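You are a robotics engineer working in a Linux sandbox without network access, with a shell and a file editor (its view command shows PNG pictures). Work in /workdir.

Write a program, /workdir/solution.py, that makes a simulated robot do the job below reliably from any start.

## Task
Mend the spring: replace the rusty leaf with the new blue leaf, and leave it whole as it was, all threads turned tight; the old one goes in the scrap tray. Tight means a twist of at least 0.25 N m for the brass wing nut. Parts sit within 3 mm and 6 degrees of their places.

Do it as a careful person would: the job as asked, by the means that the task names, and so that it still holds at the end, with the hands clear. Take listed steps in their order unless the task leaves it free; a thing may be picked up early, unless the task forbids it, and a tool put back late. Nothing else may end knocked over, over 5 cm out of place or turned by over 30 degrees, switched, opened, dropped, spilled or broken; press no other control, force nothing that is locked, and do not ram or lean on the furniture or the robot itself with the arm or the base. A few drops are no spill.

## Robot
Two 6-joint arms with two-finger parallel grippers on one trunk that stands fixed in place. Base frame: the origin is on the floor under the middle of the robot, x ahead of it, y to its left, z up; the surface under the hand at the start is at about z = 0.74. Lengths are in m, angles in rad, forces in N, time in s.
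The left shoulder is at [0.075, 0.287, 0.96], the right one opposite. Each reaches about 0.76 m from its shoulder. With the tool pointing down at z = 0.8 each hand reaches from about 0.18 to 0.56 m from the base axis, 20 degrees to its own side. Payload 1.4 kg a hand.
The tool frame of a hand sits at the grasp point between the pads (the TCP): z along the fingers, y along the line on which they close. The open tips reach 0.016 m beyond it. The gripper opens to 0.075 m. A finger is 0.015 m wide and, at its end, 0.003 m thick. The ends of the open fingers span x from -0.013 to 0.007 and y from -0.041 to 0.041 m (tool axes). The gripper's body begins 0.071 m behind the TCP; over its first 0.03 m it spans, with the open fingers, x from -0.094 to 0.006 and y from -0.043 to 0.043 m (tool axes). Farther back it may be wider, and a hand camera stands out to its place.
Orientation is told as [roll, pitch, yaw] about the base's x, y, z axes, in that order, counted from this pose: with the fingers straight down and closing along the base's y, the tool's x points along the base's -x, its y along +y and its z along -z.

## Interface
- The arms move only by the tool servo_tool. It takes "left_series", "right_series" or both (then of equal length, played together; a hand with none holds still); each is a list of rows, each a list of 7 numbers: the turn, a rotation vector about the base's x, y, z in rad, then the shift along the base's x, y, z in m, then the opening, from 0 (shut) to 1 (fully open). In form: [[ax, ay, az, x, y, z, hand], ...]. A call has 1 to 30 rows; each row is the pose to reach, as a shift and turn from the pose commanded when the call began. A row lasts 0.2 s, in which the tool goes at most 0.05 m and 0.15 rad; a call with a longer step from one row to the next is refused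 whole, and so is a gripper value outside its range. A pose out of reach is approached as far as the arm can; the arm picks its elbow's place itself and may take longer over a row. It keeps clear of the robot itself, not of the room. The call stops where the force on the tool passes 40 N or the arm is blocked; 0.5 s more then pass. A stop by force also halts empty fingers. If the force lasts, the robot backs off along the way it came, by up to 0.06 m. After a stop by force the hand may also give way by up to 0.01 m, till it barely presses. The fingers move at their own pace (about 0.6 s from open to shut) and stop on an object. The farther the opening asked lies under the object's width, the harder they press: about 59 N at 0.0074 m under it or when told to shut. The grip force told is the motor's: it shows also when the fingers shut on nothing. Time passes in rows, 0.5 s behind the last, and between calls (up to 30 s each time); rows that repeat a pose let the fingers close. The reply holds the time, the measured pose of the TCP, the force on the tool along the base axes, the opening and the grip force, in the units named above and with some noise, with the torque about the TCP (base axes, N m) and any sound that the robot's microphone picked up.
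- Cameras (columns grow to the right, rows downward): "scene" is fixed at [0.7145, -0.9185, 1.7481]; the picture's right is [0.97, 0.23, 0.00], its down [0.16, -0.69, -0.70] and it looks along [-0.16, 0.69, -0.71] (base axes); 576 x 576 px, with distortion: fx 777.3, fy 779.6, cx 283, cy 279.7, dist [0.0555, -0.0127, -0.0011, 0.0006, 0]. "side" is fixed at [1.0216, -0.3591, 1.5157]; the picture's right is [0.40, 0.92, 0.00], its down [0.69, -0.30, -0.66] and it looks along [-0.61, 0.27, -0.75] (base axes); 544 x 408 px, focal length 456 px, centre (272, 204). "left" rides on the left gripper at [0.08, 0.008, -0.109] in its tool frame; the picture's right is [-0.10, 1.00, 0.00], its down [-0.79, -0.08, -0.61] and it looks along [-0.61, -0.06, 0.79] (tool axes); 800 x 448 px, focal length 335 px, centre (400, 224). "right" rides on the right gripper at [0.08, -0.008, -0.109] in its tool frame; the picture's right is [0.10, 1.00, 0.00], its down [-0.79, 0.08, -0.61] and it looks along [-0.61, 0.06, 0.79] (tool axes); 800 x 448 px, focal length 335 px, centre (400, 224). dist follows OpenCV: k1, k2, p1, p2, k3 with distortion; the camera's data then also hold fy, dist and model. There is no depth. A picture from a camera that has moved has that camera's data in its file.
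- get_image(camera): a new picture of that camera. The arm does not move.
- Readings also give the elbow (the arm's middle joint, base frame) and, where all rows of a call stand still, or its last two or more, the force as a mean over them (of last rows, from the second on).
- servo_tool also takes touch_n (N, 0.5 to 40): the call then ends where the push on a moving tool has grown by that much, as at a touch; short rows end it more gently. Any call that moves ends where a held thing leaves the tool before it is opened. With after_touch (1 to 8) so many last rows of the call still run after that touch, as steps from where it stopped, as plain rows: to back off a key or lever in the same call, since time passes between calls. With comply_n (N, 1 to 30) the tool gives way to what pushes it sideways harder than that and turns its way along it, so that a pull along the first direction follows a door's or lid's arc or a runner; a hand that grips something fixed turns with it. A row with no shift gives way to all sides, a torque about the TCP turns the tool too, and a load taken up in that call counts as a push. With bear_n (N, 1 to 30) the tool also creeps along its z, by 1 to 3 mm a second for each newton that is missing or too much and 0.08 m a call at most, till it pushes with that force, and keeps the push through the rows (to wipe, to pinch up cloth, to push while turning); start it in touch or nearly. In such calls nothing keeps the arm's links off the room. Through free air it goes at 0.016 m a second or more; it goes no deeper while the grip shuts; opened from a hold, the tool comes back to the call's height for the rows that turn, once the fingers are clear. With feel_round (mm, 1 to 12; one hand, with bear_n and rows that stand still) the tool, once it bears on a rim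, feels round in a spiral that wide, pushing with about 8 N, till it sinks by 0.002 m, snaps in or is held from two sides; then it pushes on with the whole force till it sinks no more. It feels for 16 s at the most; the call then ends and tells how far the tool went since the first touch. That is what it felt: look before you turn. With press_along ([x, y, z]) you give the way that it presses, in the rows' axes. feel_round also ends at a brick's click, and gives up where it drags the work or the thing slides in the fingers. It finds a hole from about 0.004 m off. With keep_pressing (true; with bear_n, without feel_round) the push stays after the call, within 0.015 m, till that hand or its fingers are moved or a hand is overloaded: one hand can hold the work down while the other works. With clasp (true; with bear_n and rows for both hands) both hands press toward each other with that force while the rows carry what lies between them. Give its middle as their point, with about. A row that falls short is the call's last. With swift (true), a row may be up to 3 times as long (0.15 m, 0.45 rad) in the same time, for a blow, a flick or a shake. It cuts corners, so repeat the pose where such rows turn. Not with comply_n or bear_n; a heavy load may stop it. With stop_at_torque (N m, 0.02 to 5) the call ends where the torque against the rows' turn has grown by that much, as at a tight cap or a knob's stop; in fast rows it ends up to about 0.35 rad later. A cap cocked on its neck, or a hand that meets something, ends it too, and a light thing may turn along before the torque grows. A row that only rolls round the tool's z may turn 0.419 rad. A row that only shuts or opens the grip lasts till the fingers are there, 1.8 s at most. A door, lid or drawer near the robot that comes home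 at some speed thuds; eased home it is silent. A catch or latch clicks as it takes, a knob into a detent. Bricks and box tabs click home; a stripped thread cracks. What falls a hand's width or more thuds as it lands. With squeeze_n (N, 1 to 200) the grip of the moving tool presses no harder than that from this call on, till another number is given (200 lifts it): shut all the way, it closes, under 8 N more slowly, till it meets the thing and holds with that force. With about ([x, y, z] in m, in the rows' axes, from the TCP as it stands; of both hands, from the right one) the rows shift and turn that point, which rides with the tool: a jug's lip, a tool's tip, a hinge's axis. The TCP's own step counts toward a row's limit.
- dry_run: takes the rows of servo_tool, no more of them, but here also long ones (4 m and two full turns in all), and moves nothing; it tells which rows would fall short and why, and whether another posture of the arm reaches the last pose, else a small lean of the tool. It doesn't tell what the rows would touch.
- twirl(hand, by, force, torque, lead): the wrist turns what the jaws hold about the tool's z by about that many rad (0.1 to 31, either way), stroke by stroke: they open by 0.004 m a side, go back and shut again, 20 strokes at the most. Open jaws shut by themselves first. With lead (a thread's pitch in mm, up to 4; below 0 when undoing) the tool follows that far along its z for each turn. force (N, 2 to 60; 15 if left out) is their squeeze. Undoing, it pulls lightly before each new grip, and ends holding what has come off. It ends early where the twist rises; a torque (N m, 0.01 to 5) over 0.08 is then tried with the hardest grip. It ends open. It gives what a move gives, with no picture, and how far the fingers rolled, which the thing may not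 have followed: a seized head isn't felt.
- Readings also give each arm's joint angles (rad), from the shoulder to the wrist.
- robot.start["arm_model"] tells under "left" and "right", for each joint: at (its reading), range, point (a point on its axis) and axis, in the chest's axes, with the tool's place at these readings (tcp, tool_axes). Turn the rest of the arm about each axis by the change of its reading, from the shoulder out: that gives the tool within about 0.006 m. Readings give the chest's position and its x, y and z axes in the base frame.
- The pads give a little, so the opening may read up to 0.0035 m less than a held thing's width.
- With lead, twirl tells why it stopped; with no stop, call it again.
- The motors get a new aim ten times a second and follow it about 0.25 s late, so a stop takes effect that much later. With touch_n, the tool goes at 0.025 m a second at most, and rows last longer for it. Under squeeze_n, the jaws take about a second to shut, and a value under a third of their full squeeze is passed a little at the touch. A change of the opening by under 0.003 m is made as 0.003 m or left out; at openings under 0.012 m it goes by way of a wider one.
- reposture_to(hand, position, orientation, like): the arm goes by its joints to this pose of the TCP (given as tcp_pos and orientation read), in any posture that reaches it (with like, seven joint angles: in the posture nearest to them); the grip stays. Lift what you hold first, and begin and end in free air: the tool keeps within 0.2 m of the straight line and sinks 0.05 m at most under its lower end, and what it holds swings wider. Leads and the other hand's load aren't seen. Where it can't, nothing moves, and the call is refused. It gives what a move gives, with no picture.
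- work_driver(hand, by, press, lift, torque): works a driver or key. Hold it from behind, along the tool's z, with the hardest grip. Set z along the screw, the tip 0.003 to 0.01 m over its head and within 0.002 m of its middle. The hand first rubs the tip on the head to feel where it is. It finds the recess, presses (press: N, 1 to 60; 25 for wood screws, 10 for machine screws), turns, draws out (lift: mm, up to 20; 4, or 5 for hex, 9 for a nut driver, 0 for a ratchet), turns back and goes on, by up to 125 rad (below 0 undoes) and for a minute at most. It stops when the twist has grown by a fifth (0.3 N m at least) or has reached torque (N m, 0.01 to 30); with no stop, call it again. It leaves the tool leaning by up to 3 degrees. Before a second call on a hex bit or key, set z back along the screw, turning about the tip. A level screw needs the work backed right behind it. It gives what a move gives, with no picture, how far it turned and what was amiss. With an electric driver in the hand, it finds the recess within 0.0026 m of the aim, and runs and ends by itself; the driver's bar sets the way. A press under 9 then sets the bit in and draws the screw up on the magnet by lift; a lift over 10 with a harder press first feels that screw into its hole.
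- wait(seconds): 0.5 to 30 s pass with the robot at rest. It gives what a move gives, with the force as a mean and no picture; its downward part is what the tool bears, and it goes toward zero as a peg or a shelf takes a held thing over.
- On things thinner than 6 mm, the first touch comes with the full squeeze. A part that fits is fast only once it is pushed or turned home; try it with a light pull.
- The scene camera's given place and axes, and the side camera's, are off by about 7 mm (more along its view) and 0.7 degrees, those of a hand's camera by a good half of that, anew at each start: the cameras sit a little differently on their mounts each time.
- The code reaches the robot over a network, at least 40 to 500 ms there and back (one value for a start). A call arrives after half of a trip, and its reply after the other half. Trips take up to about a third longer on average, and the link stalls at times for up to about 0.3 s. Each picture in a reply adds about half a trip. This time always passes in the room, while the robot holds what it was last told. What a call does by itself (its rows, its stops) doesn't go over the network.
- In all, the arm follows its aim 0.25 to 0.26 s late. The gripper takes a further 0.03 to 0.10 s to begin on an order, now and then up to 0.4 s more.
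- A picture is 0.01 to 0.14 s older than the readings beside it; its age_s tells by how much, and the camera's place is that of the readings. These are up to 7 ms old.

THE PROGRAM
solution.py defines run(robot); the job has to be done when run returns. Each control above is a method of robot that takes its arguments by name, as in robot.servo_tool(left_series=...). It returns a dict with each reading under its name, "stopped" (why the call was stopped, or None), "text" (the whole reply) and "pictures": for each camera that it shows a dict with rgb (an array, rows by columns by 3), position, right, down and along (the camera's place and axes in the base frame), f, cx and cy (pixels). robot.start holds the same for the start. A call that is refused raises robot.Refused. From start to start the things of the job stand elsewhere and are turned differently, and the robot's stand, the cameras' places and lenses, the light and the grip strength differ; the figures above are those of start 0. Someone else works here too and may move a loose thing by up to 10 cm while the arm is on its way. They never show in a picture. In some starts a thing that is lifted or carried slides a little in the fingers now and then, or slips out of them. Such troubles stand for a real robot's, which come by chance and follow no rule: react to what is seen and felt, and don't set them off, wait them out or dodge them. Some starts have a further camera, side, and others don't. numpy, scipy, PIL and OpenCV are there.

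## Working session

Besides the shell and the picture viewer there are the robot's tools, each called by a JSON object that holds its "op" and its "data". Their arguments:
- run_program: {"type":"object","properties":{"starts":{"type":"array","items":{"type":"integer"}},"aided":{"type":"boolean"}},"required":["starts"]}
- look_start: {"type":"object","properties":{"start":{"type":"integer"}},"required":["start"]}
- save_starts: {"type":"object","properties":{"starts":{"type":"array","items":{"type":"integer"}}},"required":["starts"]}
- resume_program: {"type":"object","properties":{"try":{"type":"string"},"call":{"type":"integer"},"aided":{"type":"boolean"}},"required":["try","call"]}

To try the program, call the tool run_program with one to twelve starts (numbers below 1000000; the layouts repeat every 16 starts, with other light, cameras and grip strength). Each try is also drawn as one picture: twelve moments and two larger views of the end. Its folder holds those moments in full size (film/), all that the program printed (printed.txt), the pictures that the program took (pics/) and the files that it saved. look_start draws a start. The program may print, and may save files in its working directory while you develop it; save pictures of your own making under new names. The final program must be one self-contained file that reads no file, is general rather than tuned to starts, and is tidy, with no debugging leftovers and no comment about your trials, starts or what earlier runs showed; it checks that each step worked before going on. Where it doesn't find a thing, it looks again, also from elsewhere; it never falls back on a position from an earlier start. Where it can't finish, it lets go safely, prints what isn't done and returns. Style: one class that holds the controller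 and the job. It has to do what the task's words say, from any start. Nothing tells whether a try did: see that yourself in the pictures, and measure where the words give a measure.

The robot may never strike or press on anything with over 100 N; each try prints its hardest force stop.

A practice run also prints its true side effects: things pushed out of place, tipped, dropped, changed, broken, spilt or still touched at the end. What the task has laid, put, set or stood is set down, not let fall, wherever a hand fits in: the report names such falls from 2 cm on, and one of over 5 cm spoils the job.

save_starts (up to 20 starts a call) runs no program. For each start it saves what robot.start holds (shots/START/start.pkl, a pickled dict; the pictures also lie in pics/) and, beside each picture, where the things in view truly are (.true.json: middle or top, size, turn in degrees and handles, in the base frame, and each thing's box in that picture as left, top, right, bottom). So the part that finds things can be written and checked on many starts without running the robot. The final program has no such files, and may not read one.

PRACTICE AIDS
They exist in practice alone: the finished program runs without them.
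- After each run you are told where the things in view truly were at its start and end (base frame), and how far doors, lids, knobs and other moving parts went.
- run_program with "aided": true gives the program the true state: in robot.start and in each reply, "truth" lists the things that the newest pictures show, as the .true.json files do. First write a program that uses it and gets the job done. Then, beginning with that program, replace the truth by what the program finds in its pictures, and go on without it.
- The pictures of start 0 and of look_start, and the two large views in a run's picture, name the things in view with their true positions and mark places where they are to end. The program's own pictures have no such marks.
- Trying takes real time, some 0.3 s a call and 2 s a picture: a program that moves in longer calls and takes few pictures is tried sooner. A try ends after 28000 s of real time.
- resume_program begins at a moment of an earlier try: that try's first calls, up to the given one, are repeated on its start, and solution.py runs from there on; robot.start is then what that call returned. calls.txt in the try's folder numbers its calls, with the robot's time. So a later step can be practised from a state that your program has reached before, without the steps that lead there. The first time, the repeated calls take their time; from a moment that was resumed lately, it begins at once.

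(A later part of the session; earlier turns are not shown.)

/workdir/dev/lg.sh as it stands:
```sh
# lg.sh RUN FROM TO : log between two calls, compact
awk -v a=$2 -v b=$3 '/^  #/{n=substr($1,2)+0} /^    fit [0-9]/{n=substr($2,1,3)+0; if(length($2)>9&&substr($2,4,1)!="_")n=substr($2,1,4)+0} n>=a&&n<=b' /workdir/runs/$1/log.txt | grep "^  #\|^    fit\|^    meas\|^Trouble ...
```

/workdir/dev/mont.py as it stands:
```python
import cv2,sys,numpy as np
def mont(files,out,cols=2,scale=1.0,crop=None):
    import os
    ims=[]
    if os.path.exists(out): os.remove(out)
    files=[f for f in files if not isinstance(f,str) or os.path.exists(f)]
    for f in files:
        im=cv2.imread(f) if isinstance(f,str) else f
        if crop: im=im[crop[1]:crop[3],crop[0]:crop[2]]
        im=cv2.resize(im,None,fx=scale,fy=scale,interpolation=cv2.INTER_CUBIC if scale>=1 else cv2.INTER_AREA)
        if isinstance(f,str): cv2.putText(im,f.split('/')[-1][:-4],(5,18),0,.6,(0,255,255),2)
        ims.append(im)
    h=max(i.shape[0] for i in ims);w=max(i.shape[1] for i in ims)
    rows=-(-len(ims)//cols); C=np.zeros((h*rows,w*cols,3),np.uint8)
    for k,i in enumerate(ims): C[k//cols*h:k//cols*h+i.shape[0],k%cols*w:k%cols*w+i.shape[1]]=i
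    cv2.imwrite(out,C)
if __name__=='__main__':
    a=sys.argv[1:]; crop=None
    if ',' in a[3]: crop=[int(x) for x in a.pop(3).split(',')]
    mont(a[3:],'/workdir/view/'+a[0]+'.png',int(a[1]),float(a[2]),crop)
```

View /workdir/view/a.png

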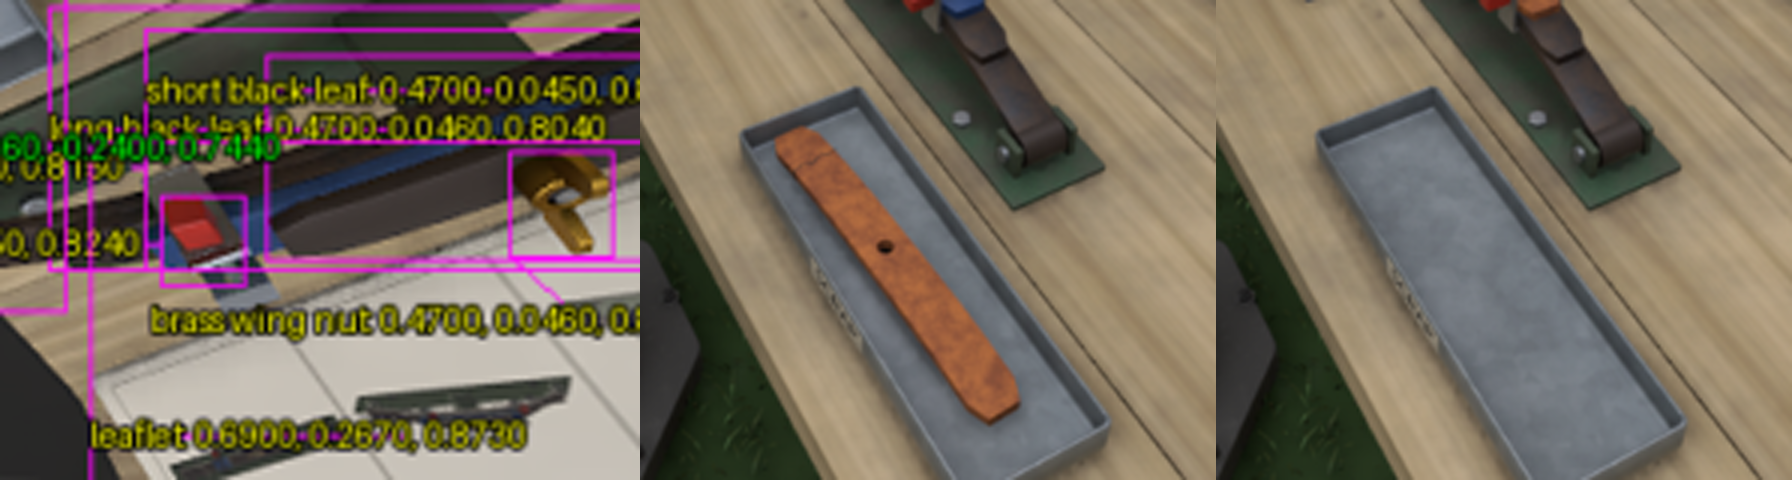

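```bash
cd /workdir && for r in 1007 1014; do echo == $r; awk '/^=== step 8/{f=1} /^=== step 9/{f=0} f' runs/061_start$r/log.txt | grep "meas short\|fit .* stand\|open\|Trouble" | cut -c1-125 | sed 's/  */ /g' | grep -v "meas short leaf 0.00" | head -64; done
```

```text
== 1007
 fit 332_left stand n 490 score 0.81 agree 0.67 [0.3 0.5 1.2 | 0.05 0.40 0.14] 0.3s
 meas short leaf 0.90 (-282.2 93.8 10.8 | -0.0 -0.0 60.4) 
 fit 334_left stand n 445 score 0.73 agree 0.64 [-0.5 -1.0 -0.2 | 0.01 -0.00 -0.26] 1.0s
 meas short leaf 0.87 (-281.8 94.0 10.4 | -0.0 -0.3 60.4) 
 #336 open left 0 -> 34.8 f 50
 fit 339_left stand n 332 score 0.84 agree 0.79 [1.0 -2.9 -2.4 | 0.21 -0.19 -0.37] 0.4s
 meas short leaf 0.75 (-1.4 -53.1 129.6 | -0.4 0.0 0.1) in hand (-0.7 0.1 9.9 | 179.7 -24.7 -179.8)
 fit 341_left stand n 0 score 0.00 agree 0.00 [0.0 0.0 0.0 | 0.00 0.00 0.00] 0.0s
 meas short leaf 0.77 (-1.2 -1.2 118.6 | -0.1 -0.0 -0.4) in hand (-1.0 -0.3 10.4 | 179.5 -24.6 -179.6)
 fit 353_left stand n 17 score 0.80 agree 0.71 [0.4 1.8 0.3 | 0.24 0.04 -0.70] 0.4s
 meas short leaf 0.78 (0.3 0.9 116.2 | -0.0 -0.3 0.3) in hand (-0.9 0.1 9.9 | 179.6 -24.7 -179.8)
 fit 357_left stand n 0 score 0.00 agree 0.00 [0.0 0.0 0.0 | 0.00 0.00 0.00] 0.0s
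 meas short leaf 0.83 (-2.9 -0.4 119.7 | -0.0 0.1 0.2) in hand (-1.4 -0.0 11.9 | 179.7 -24.5 180.0)
 fit 370_left stand n 15 score 0.79 agree 0.00 [3.3 1.2 1.2 | 0.14 0.42 0.62] 0.7s
 meas short leaf 0.81 (0.6 0.9 114.2 | -0.0 -0.1 -0.3) in hand (-1.3 -0.0 11.8 | 179.7 -24.5 -180.0)
 fit 372_left stand n 0 score 0.00 agree 0.00 [0.0 0.0 0.0 | 0.00 0.00 0.00] 0.0s
 meas short leaf 0.88 (-2.1 -1.0 117.9 | -0.1 0.7 -0.1) in hand (-1.2 0.0 11.0 | 179.9 -24.7 -179.9)
 fit 384_left stand n 0 score 0.79 agree 0.00 [0.3 1.4 1.6 | -0.28 0.44 0.42] 0.1s
 meas short leaf 0.86 (1.6 1.0 115.1 | 0.0 -0.5 -0.2) in hand (-1.2 0.0 11.1 | 179.8 -24.7 -180.0)
 fit 386_left stand n 0 score 0.00 agree 0.00 [0.0 0.0 0.0 | 0.00 0.00 0.00] 0.0s
 meas short leaf 0.86 (-0.6 -0.1 119.0 | 0.0 -0.2 0.0) in hand (-1.3 0.0 11.4 | 179.9 -24.6 -180.0)
 fit 400_left stand n 16 score 0.78 agree 0.75 [0.8 1.8 1.4 | 0.10 0.19 0.32] 0.2s
 meas short leaf 0.83 (1.6 1.3 114.0 | -0.1 -0.1 0.1) in hand (-1.3 -0.0 11.5 | 179.8 -24.6 -180.0)
 fit 404_left stand n 0 score 0.00 agree 0.00 [0.0 0.0 0.0 | 0.00 0.00 0.00] 0.0s
 meas short leaf 0.87 (-0.8 0.4 119.9 | 0.1 0.0 0.0) in hand (-1.2 0.0 11.0 | 179.9 -24.7 -179.9)
 fit 417_left stand n 0 score 0.00 agree 0.00 [0.0 0.0 0.0 | 0.00 0.00 0.00] 0.0s
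 meas short leaf 0.86 (1.0 -1.0 115.5 | -0.0 -0.2 -0.2) in hand (-1.1 0.0 10.9 | 179.8 -24.7 -179.9)
 fit 419_left stand n 17 score 0.83 agree 0.82 [0.9 1.7 1.6 | 0.40 0.02 0.26] 0.2s
 meas short leaf 0.83 (-1.0 0.2 117.4 | -0.4 -0.1 0.3) in hand (-1.3 -0.0 11.9 | 179.6 -24.6 -180.0)
 fit 433_left stand n 32 score 0.85 agree 0.78 [0.4 0.4 0.7 | -0.05 -0.97 -0.03] 0.3s
 meas short leaf 0.82 (1.8 -0.2 111.0 | 0.4 -0.3 0.0) in hand (-1.4 0.0 11.9 | 179.9 -24.5 179.9)
 fit 435_left stand n 0 score 0.00 agree 0.00 [0.0 0.0 0.0 | 0.00 0.00 0.00] 0.0s
 meas short leaf 0.73 (0.7 0.2 119.3 | -0.2 0.3 -0.3) in hand (-0.6 0.1 9.4 | 179.6 -24.8 -179.8)
 fit 455_left stand n 0 score 0.00 agree 0.00 [0.0 0.0 0.0 | 0.00 0.00 0.00] 0.0s
 meas short leaf 0.77 (2.3 0.4 116.7 | -0.2 -0.2 -0.2) in hand (-0.7 0.2 9.5 | 179.3 -24.8 -179.8)
 fit 457_left stand n 0 score 0.00 agree 0.00 [0.0 0.0 0.0 | 0.00 0.00 0.00] 0.0s
 meas short leaf 0.83 (-0.9 0.3 118.9 | -0.1 -0.2 0.3) in hand (-1.3 0.0 11.6 | 179.6 -24.6 180.0)
 fit 470_left stand n 0 score 0.78 agree 0.00 [-0.3 1.4 1.6 | -0.46 0.30 0.12] 0.1s
 meas short leaf 0.82 (4.0 1.2 114.1 | -0.2 -0.2 -0.2) in hand (-1.4 0.0 11.9 | 179.3 -24.5 179.9)
 fit 472_left stand n 0 score 0.00 agree 0.00 [0.0 0.0 0.0 | 0.00 0.00 0.00] 0.0s
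 meas short leaf 0.88 (0.9 -0.2 119.5 | 0.3 0.1 -0.3) in hand (-1.2 -0.0 11.2 | 179.7 -24.7 -179.9)
 fit 485_left stand n 16 score 0.81 agree 0.88 [1.3 1.8 1.2 | 0.12 0.15 0.29] 0.2s
 meas short leaf 0.86 (-1.7 0.6 114.7 | -0.1 -0.2 0.0) in hand (-1.2 0.0 11.1 | 179.6 -24.7 -180.0)
Trouble: the short leaf doesn't go in
 #497 open left 53 -> 52.8 f 0
 fit 499_left stand n 617 score 0.84 agree 0.57 [2.1 2.4 -1.9 | 0.44 -0.26 -0.12] 1.5s
 meas short leaf 0.88 (-70.7 -145.2 12.2 | -0.1 0.1 -14.9) 
 fit 502_left stand n 613 score 0.84 agree 0.66 [4.2 4.5 -3.9 | 0.45 -0.57 -0.59] 0.5s
 meas short leaf 0.81 (-71.4 -148.2 12.0 | -0.1 -0.4 -14.5) 
 fit 504_left stand n 683 score 0.84 agree 0.73 [1.4 -1.7 4.3 | -0.67 0.25 0.15] 0.4s
 meas short leaf 0.84 (-75.5 -145.6 11.8 | 0.0 -0.1 -14.9) 
 #506 open left 0 -> 34.8 f 50
 fit 509_left stand n 351 score 0.81 agree 0.75 [0.4 -2.3 1.1 | 0.02 -0.41 0.19] 0.9s
 meas short leaf 0.67 (-3.9 -53.2 125.5 | -0.3 1.1 0.2) in hand (-0.7 -0.1 11.9 | 179.6 -39.9 179.7)
 fit 511_left stand n 19 score 0.97 agree 0.95 [0.2 0.3 1.3 | 0.04 -0.19 0.08] 0.2s
 meas short leaf 0.74 (-0.9 0.0 119.2 | -0.4 0.5 -0.4) in hand (-0.5 -0.1 11.5 | 179.3 -40.1 179.9)
 fit 520_left stand n 48 score 0.93 agree 0.92 [-0.5 -0.1 1.2 | -0.26 -0.17 0.08] 0.3s
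 meas short leaf 0.74 (-0.6 0.3 107.3 | -0.1 -0.1 -0.1) in hand (-0.6 -0.1 11.7 | 179.3 -40.0 180.0)
 #526 open left 53 -> 52.8 f 0
 fit 528_left stand n 257 score 0.74 agree 0.69 [1.1 1.4 0.6 | -1.37 0.27 -0.40] 0.7s
 meas short leaf 0.78 (-0.3 -0.9 93.3 | 0.4 0.2 0.3) 
== 1014
 fit 355_left stand n 0 score 0.00 agree 0.00 [0.0 0.0 0.0 | 0.00 0.00 0.00] 0.0s
 meas short leaf 0.89 (-167.2 155.1 10.9 | -0.0 0.1 74.5) 
 fit 357_left stand n 0 score 0.00 agree 0.00 [0.0 0.0 0.0 | 0.00 0.00 0.00] 0.0s
 meas short leaf 0.88 (-168.8 155.7 11.0 | -0.0 0.1 74.6) 
 #359 open left 0 -> 34.8 f 57
 fit 362_left stand n 359 score 0.74 agree 0.74 [1.5 -1.9 -1.8 | 0.22 -0.34 0.08] 0.4s
 meas short leaf 0.82 (-3.1 -55.2 132.4 | 0.5 -0.3 0.4) in hand (1.0 0.0 9.2 | -179.6 -24.5 179.6)
 fit 364_left stand n 0 score 0.00 agree 0.00 [0.0 0.0 0.0 | 0.00 0.00 0.00] 0.0s
 meas short leaf 0.77 (-0.7 0.9 118.6 | 0.3 0.2 -0.1) in hand (1.0 0.2 9.0 | -179.4 -24.6 179.5)
 fit 377_left stand n 0 score 0.00 agree 0.00 [0.0 0.0 0.0 | 0.00 0.00 0.00] 0.0s
 meas short leaf 0.78 (-0.0 -0.9 114.8 | -0.1 0.3 -0.0) in hand (0.9 0.2 9.0 | -179.4 -24.6 179.4)
 fit 380_left stand n 0 score 0.00 agree 0.00 [0.0 0.0 0.0 | 0.00 0.00 0.00] 0.0s
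 meas short leaf 0.77 (-1.8 -0.6 118.4 | 1.1 0.5 -0.6) in hand (0.9 -0.3 9.4 | -178.7 -24.7 179.8)
 fit 392_left stand n 0 score 0.74 agree 0.00 [0.3 3.3 1.9 | -0.82 0.77 0.06] 0.1s
 meas short leaf 0.76 (0.8 1.1 114.8 | -1.0 -0.3 0.5) in hand (0.8 0.2 9.3 | -179.6 -24.6 179.4)
 fit 395_left stand n 0 score 0.00 agree 0.00 [0.0 0.0 0.0 | 0.00 0.00 0.00] 0.0s
 meas short leaf 0.75 (-2.3 -0.5 118.0 | -1.2 0.2 -0.0) in hand (0.9 0.2 9.6 | 179.3 -24.5 179.5)
 fit 412_left stand n 35 score 0.84 agree 0.89 [1.5 0.1 0.6 | 0.09 -0.05 -0.10] 0.2s
 meas short leaf 0.76 (1.3 -0.6 108.8 | 1.5 0.1 0.1) in hand (0.6 0.1 9.5 | -179.3 -24.6 179.6)
 fit 414_left stand n 0 score 0.00 agree 0.00 [0.0 0.0 0.0 | 0.00 0.00 0.00] 0.0s
 meas short leaf 0.69 (1.1 0.0 119.3 | 0.2 0.2 -0.4) in hand (1.4 -0.3 7.9 | -179.4 -24.7 -179.9)
 fit 432_left stand n 0 score 0.82 agree 0.00 [1.2 1.9 1.4 | -0.52 0.52 0.43] 0.2s
 meas short leaf 0.66 (0.4 0.7 115.9 | -0.0 -0.4 0.1) in hand (2.8 0.1 7.2 | -179.5 -24.4 179.7)
 fit 436_left stand n 0 score 0.00 agree 0.00 [0.0 0.0 0.0 | 0.00 0.00 0.00] 0.1s
 meas short leaf 0.76 (0.5 0.0 120.3 | 0.2 0.0 0.1) in hand (0.7 0.1 9.3 | -179.5 -24.6 179.6)
 fit 449_left stand n 0 score 0.00 agree 0.00 [0.0 0.0 0.0 | 0.00 0.00 0.00] 0.0s
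 meas short leaf 0.78 (-0.5 -0.3 115.1 | 0.5 -0.2 -0.2) in hand (1.1 0.1 9.0 | -179.2 -24.6 179.7)
 fit 451_left stand n 0 score 0.00 agree 0.00 [0.0 0.0 0.0 | 0.00 0.00 0.00] 0.0s
 meas short leaf 0.70 (-1.9 -0.4 117.4 | -0.4 0.8 -0.3) in hand (-0.1 -0.2 10.2 | -179.7 -24.8 179.9)
 fit 463_left stand n 0 score 0.81 agree 0.00 [1.7 0.7 1.6 | -0.28 0.70 0.68] 0.3s
 meas short leaf 0.78 (0.4 0.2 114.5 | 0.4 -0.6 0.3) in hand (0.3 0.0 9.8 | -179.4 -24.7 179.7)
 fit 465_left stand n 0 score 0.00 agree 0.00 [0.0 0.0 0.0 | 0.00 0.00 0.00] 0.0s
 meas short leaf 0.75 (-0.4 0.6 119.1 | 0.2 -0.2 0.3) in hand (0.6 0.1 9.4 | -179.5 -24.7 179.6)
 fit 476_left stand n 42 score 0.87 agree 0.86 [0.7 1.2 0.8 | 0.23 -0.07 0.01] 0.6s
 meas short leaf 0.76 (-0.4 0.5 106.6 | -1.0 -0.3 -0.1) in hand (1.0 0.2 10.2 | 179.4 -24.5 179.6)
 #482 open left 53 -> 52.8 f 0
 fit 484_left stand n 349 score 0.88 agree 0.82 [1.6 0.7 -0.6 | -0.38 -0.23 0.03] 0.4s
 meas short leaf 0.74 (0.1 -0.5 92.7 | -0.1 0.3 -0.2) 
```

```bash
cd /workdir && sh dev/lg.sh 061_start1013 228 275 120 | grep -v "^fit" | grep -v "leaf 0.00"| cut -c1-120; python3 dev/mont.py a 3 0.5 $(ls runs/061_start1013/ov_2[4-7]*.jpg | tail -9)
```

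```text
#228 l -> (-4 0 119) off [1.1 1.1 2.8] F [1 1 2] w 52.6 
meas rusty leaf 0.87 (-1.1 0.1 85.1 | -0.1 0.1 0.0) 
#230 l -> (-5 0 97) off [0.0 -0.6 0.2] F [-1 1 1] w 52.6 
#231 open left 0 -> 34.6 f 56
#232 l -> (-6 -0 118) off [0.0 0.3 -1.3] F [ 1 0 -9] w 34.6 
#233 DROP rusty leaf (-5.4 -1.0 117.0 | -0.3 0.9 0.0)
#234 l -> (-6 -0 131) off [6.7 2.6 10.2] F [ 0 0 -3] w 41.8 dropped 
Trouble: dropped
#236 l -> (1 2 142) off [0.7 -0.1 1.1] F [-1 -0 -2] w 41.8 
#237 open left 53 -> 52.6 f 0
#238 l -> (2 2 178) off [-0.1 1.2 -0.7] F [ 0 -0 -2] w 52.6 
=== step 6 take off the rusty leaf
#239 l -> (6 -93 165) off [-0.1 -0.6 -2.8] F [-3 1 -1] w 59.8 
meas rusty leaf 0.72 (-2.5 -1.7 112.3 | -0.9 -10.7 2.8) 
#241 l -> (-13 -2 145) off [1.3 0.7 -0.4] F [-1 -2 1] w 52.6 
meas rusty leaf 0.83 (-6.0 0.1 111.6 | 0.9 -12.8 -0.2) 
#243 l -> (-16 -0 120) off [0.2 -0.3 0.4] F [ 0 -0 2] w 52.6 
#244 open left 0 -> 34.6 f 56
#245 l -> (-16 -0 142) off [-6.0 -0.6 -5.4] F [-1 2 -8] w 34.6 
#246 DROP rusty leaf (-12.3 -1.0 140.4 | 0.5 -10.9 -0.3)
#247 l -> (-16 -0 155) off [14.0 4.2 22.5] F [ 0 -0 -2] w 41.8 dropped 
Trouble: dropped
#249 l -> (-2 4 178) off [0.2 0.1 2.4] F [ 1 -1 -2] w 41.8 
#250 open left 53 -> 52.6 f 0
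=== step 6 take off the rusty leaf
#251 l -> (9 -91 165) off [-0.0 -0.9 -0.9] F [-1 1 0] w 59.8 
#253 l -> (-39 87 165) off [1.3 1.3 1.3] F [-1 -1 1] w 59.8 
#255 l -> (-39 87 165) off [0.2 1.0 0.5] F [-0 0 1] w 59.8 
#257 l -> (-70 -20 210) off [1.0 0.5 0.9] F [3 1 1] w 59.8 
#259 l -> (-186 35 254) off [-0.5 -0.3 0.9] F [ 3 -0 1] w 59.8 
#262 l -> (-279 98 254) off [0.5 0.4 0.7] F [-0 3 0] w 59.8 
#264 l -> (-264 91 264) off [0.3 -0.0 0.3] F [ 1 1 -1] w 59.8 
meas rusty leaf 0.61 (-13.9 17.7 2.9 | 163.8 0.1 -5.3) 
Trouble: no hand can get at the rusty leaf
=== step 6 take off the rusty leaf
#270 l -> (-61 -65 165) off [-0.6 -0.5 -1.9] F [-0 1 2] w 59.8 
meas rusty leaf 0.36 (32.0 112.4 17.3 | 0.0 -0.1 176.2) 
meas rusty leaf 0.45 (22.8 125.7 0.0 | 180.0 0.0 176.1) 
meas rusty leaf 0.79 (20.7 125.6 -2.2 | 143.2 4.8 167.7) 
#272 l -> (-27 43 165) off [-1.7 0.2 -1.3] F [-3 -1 0] w 59.8 
=== step 7 put on the blue leaf
#274 l -> (-161 96 95) off [0.9 -0.7 -0.6] F [ 1 -0 1] w 52.6 
meas blue leaf 0.93 (-154.2 96.0 17.4 | 0.0 -0.1 -9.5) 
```

View /workdir/view/a.png

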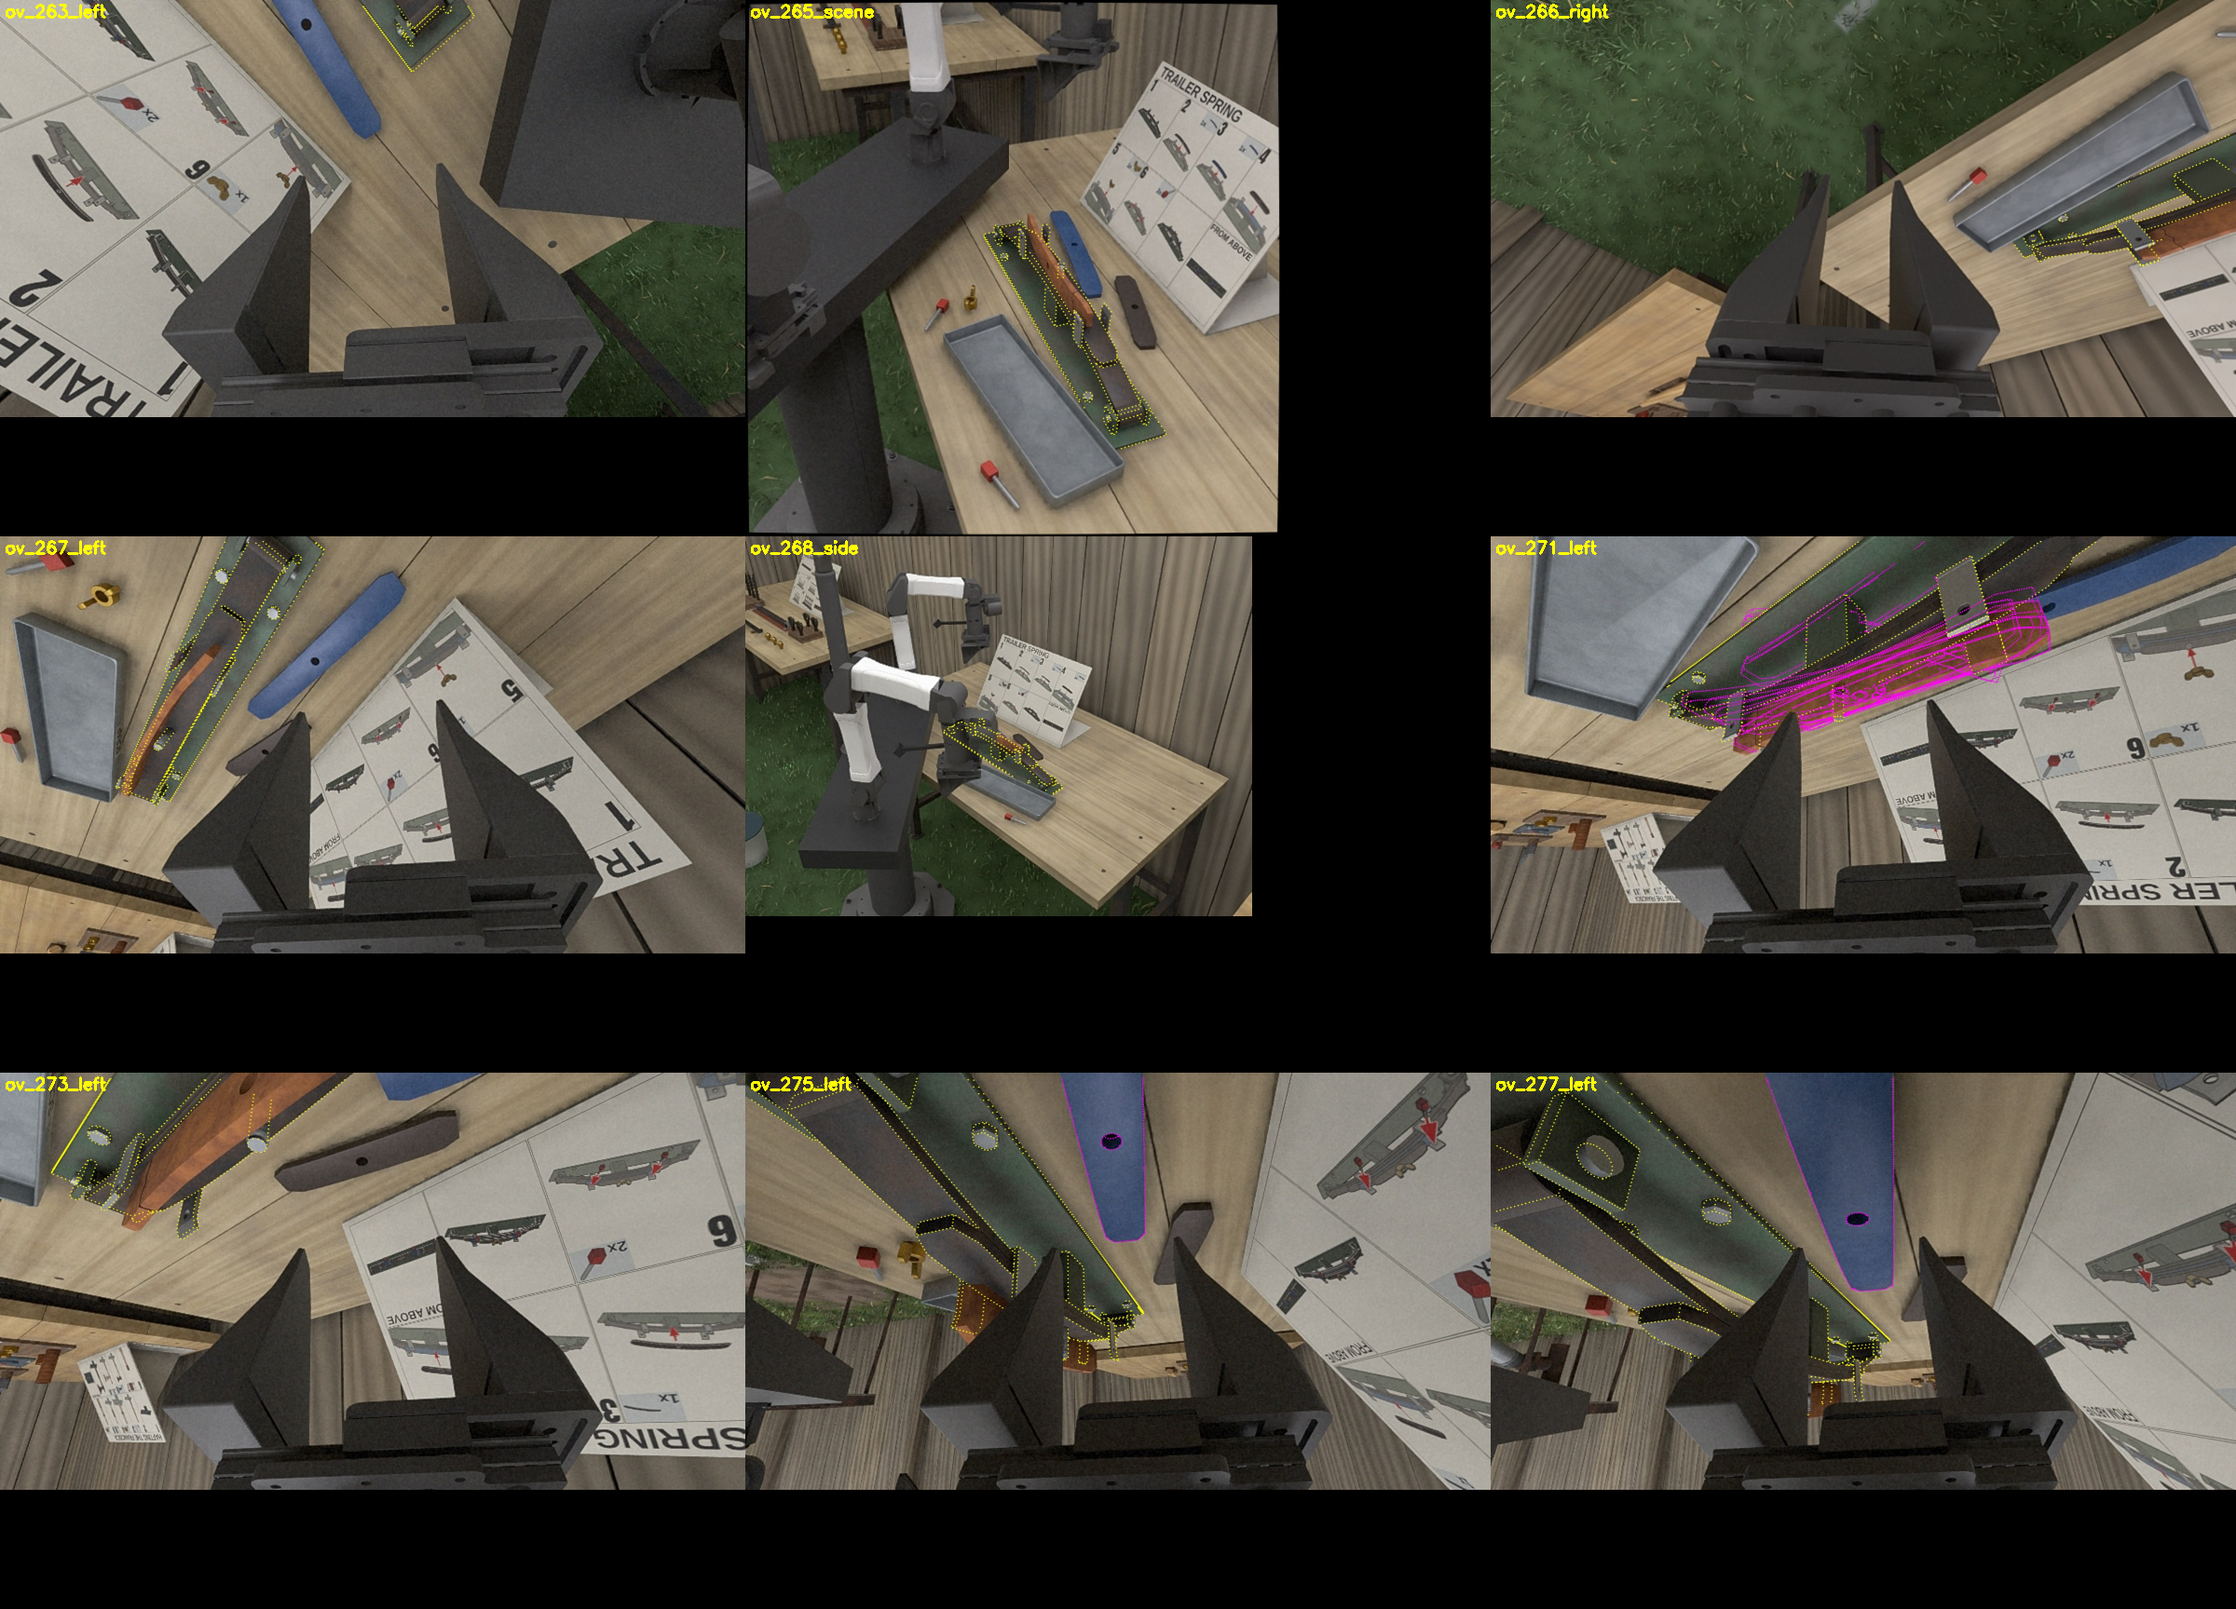

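```bash
cd /workdir && sh dev/lg.sh 061_start1015 222 246 120 | grep -v "^fit" | grep -v "leaf 0.00"| cut -c1-120; python3 dev/mont.py a 3 0.4 $(ls runs/061_start1015/ov_2[34]*.jpg | head -6)
```

```text
#222 l -> (-9 1 118) off [0.3 0.6 0.4] F [ 1 0 -9] w 34.7 
#223 l -> (-9 1 131) off [-4.9 -2.9 -1.9] F [-3 -1 -8] w 34.7 
#224 DROP rusty leaf (33.6 -5.7 137.9 | -0.5 2.1 -0.2)
#225 l -> (245 -134 77) off [-158.9 125.0 103.7] F [-5 -1 -1] w 41.6 dropped 
Trouble: dropped
#227 l -> (86 -10 179) off [0.2 0.2 -0.5] F [-2 -0 0] w 41.6 
#228 open left 53 -> 52.8 f 0
=== step 6 take off the rusty leaf
#229 l -> (47 -91 165) off [2.2 0.5 1.2] F [-0 0 1] w 59.8 
#231 l -> (-260 43 261) off [1.3 -1.4 2.1] F [3 2 1] w 59.8 
#232 r -> (189 -104 134) off [-1.2 0.4 1.3] F [2 4 1] w 59.8 
#234 r -> (262 -468 262) off [-0.5 0.2 0.6] F [2 2 2] w 59.8 
#235 l -> (-1 86 134) off [0.7 2.3 -1.2] F [-3 -2 0] w 59.8 
meas rusty leaf 0.35 (0.8 0.4 111.2 | 8.5 1.5 3.5) 
#237 l -> (-7 -2 146) off [1.4 1.0 0.3] F [-2 -1 2] w 52.8 
Trouble: the rusty leaf is not where it was
#240 l -> (-6 -1 181) off [-0.1 0.5 -0.2] F [-1 1 -2] w 52.8 
=== step 6 take off the rusty leaf
#241 l -> (-0 -95 165) off [0.6 1.5 0.1] F [-1 -0 1] w 59.8 
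meas rusty leaf 0.45 (-21.3 133.6 10.5 | 52.6 -1.7 6.0) 
meas rusty leaf 0.59 (-25.0 132.5 10.1 | 60.1 -3.2 3.1) 
#243 l -> (-25 38 165) off [0.5 2.5 0.5] F [4 1 0] w 59.8 
=== step 7 put on the blue leaf
#245 l -> (-108 -121 95) off [1.4 -0.2 -0.7] F [-0 1 2] w 52.8 
meas blue leaf 0.89 (-107.1 -120.3 17.5 | -0.0 0.0 -16.8) 
```

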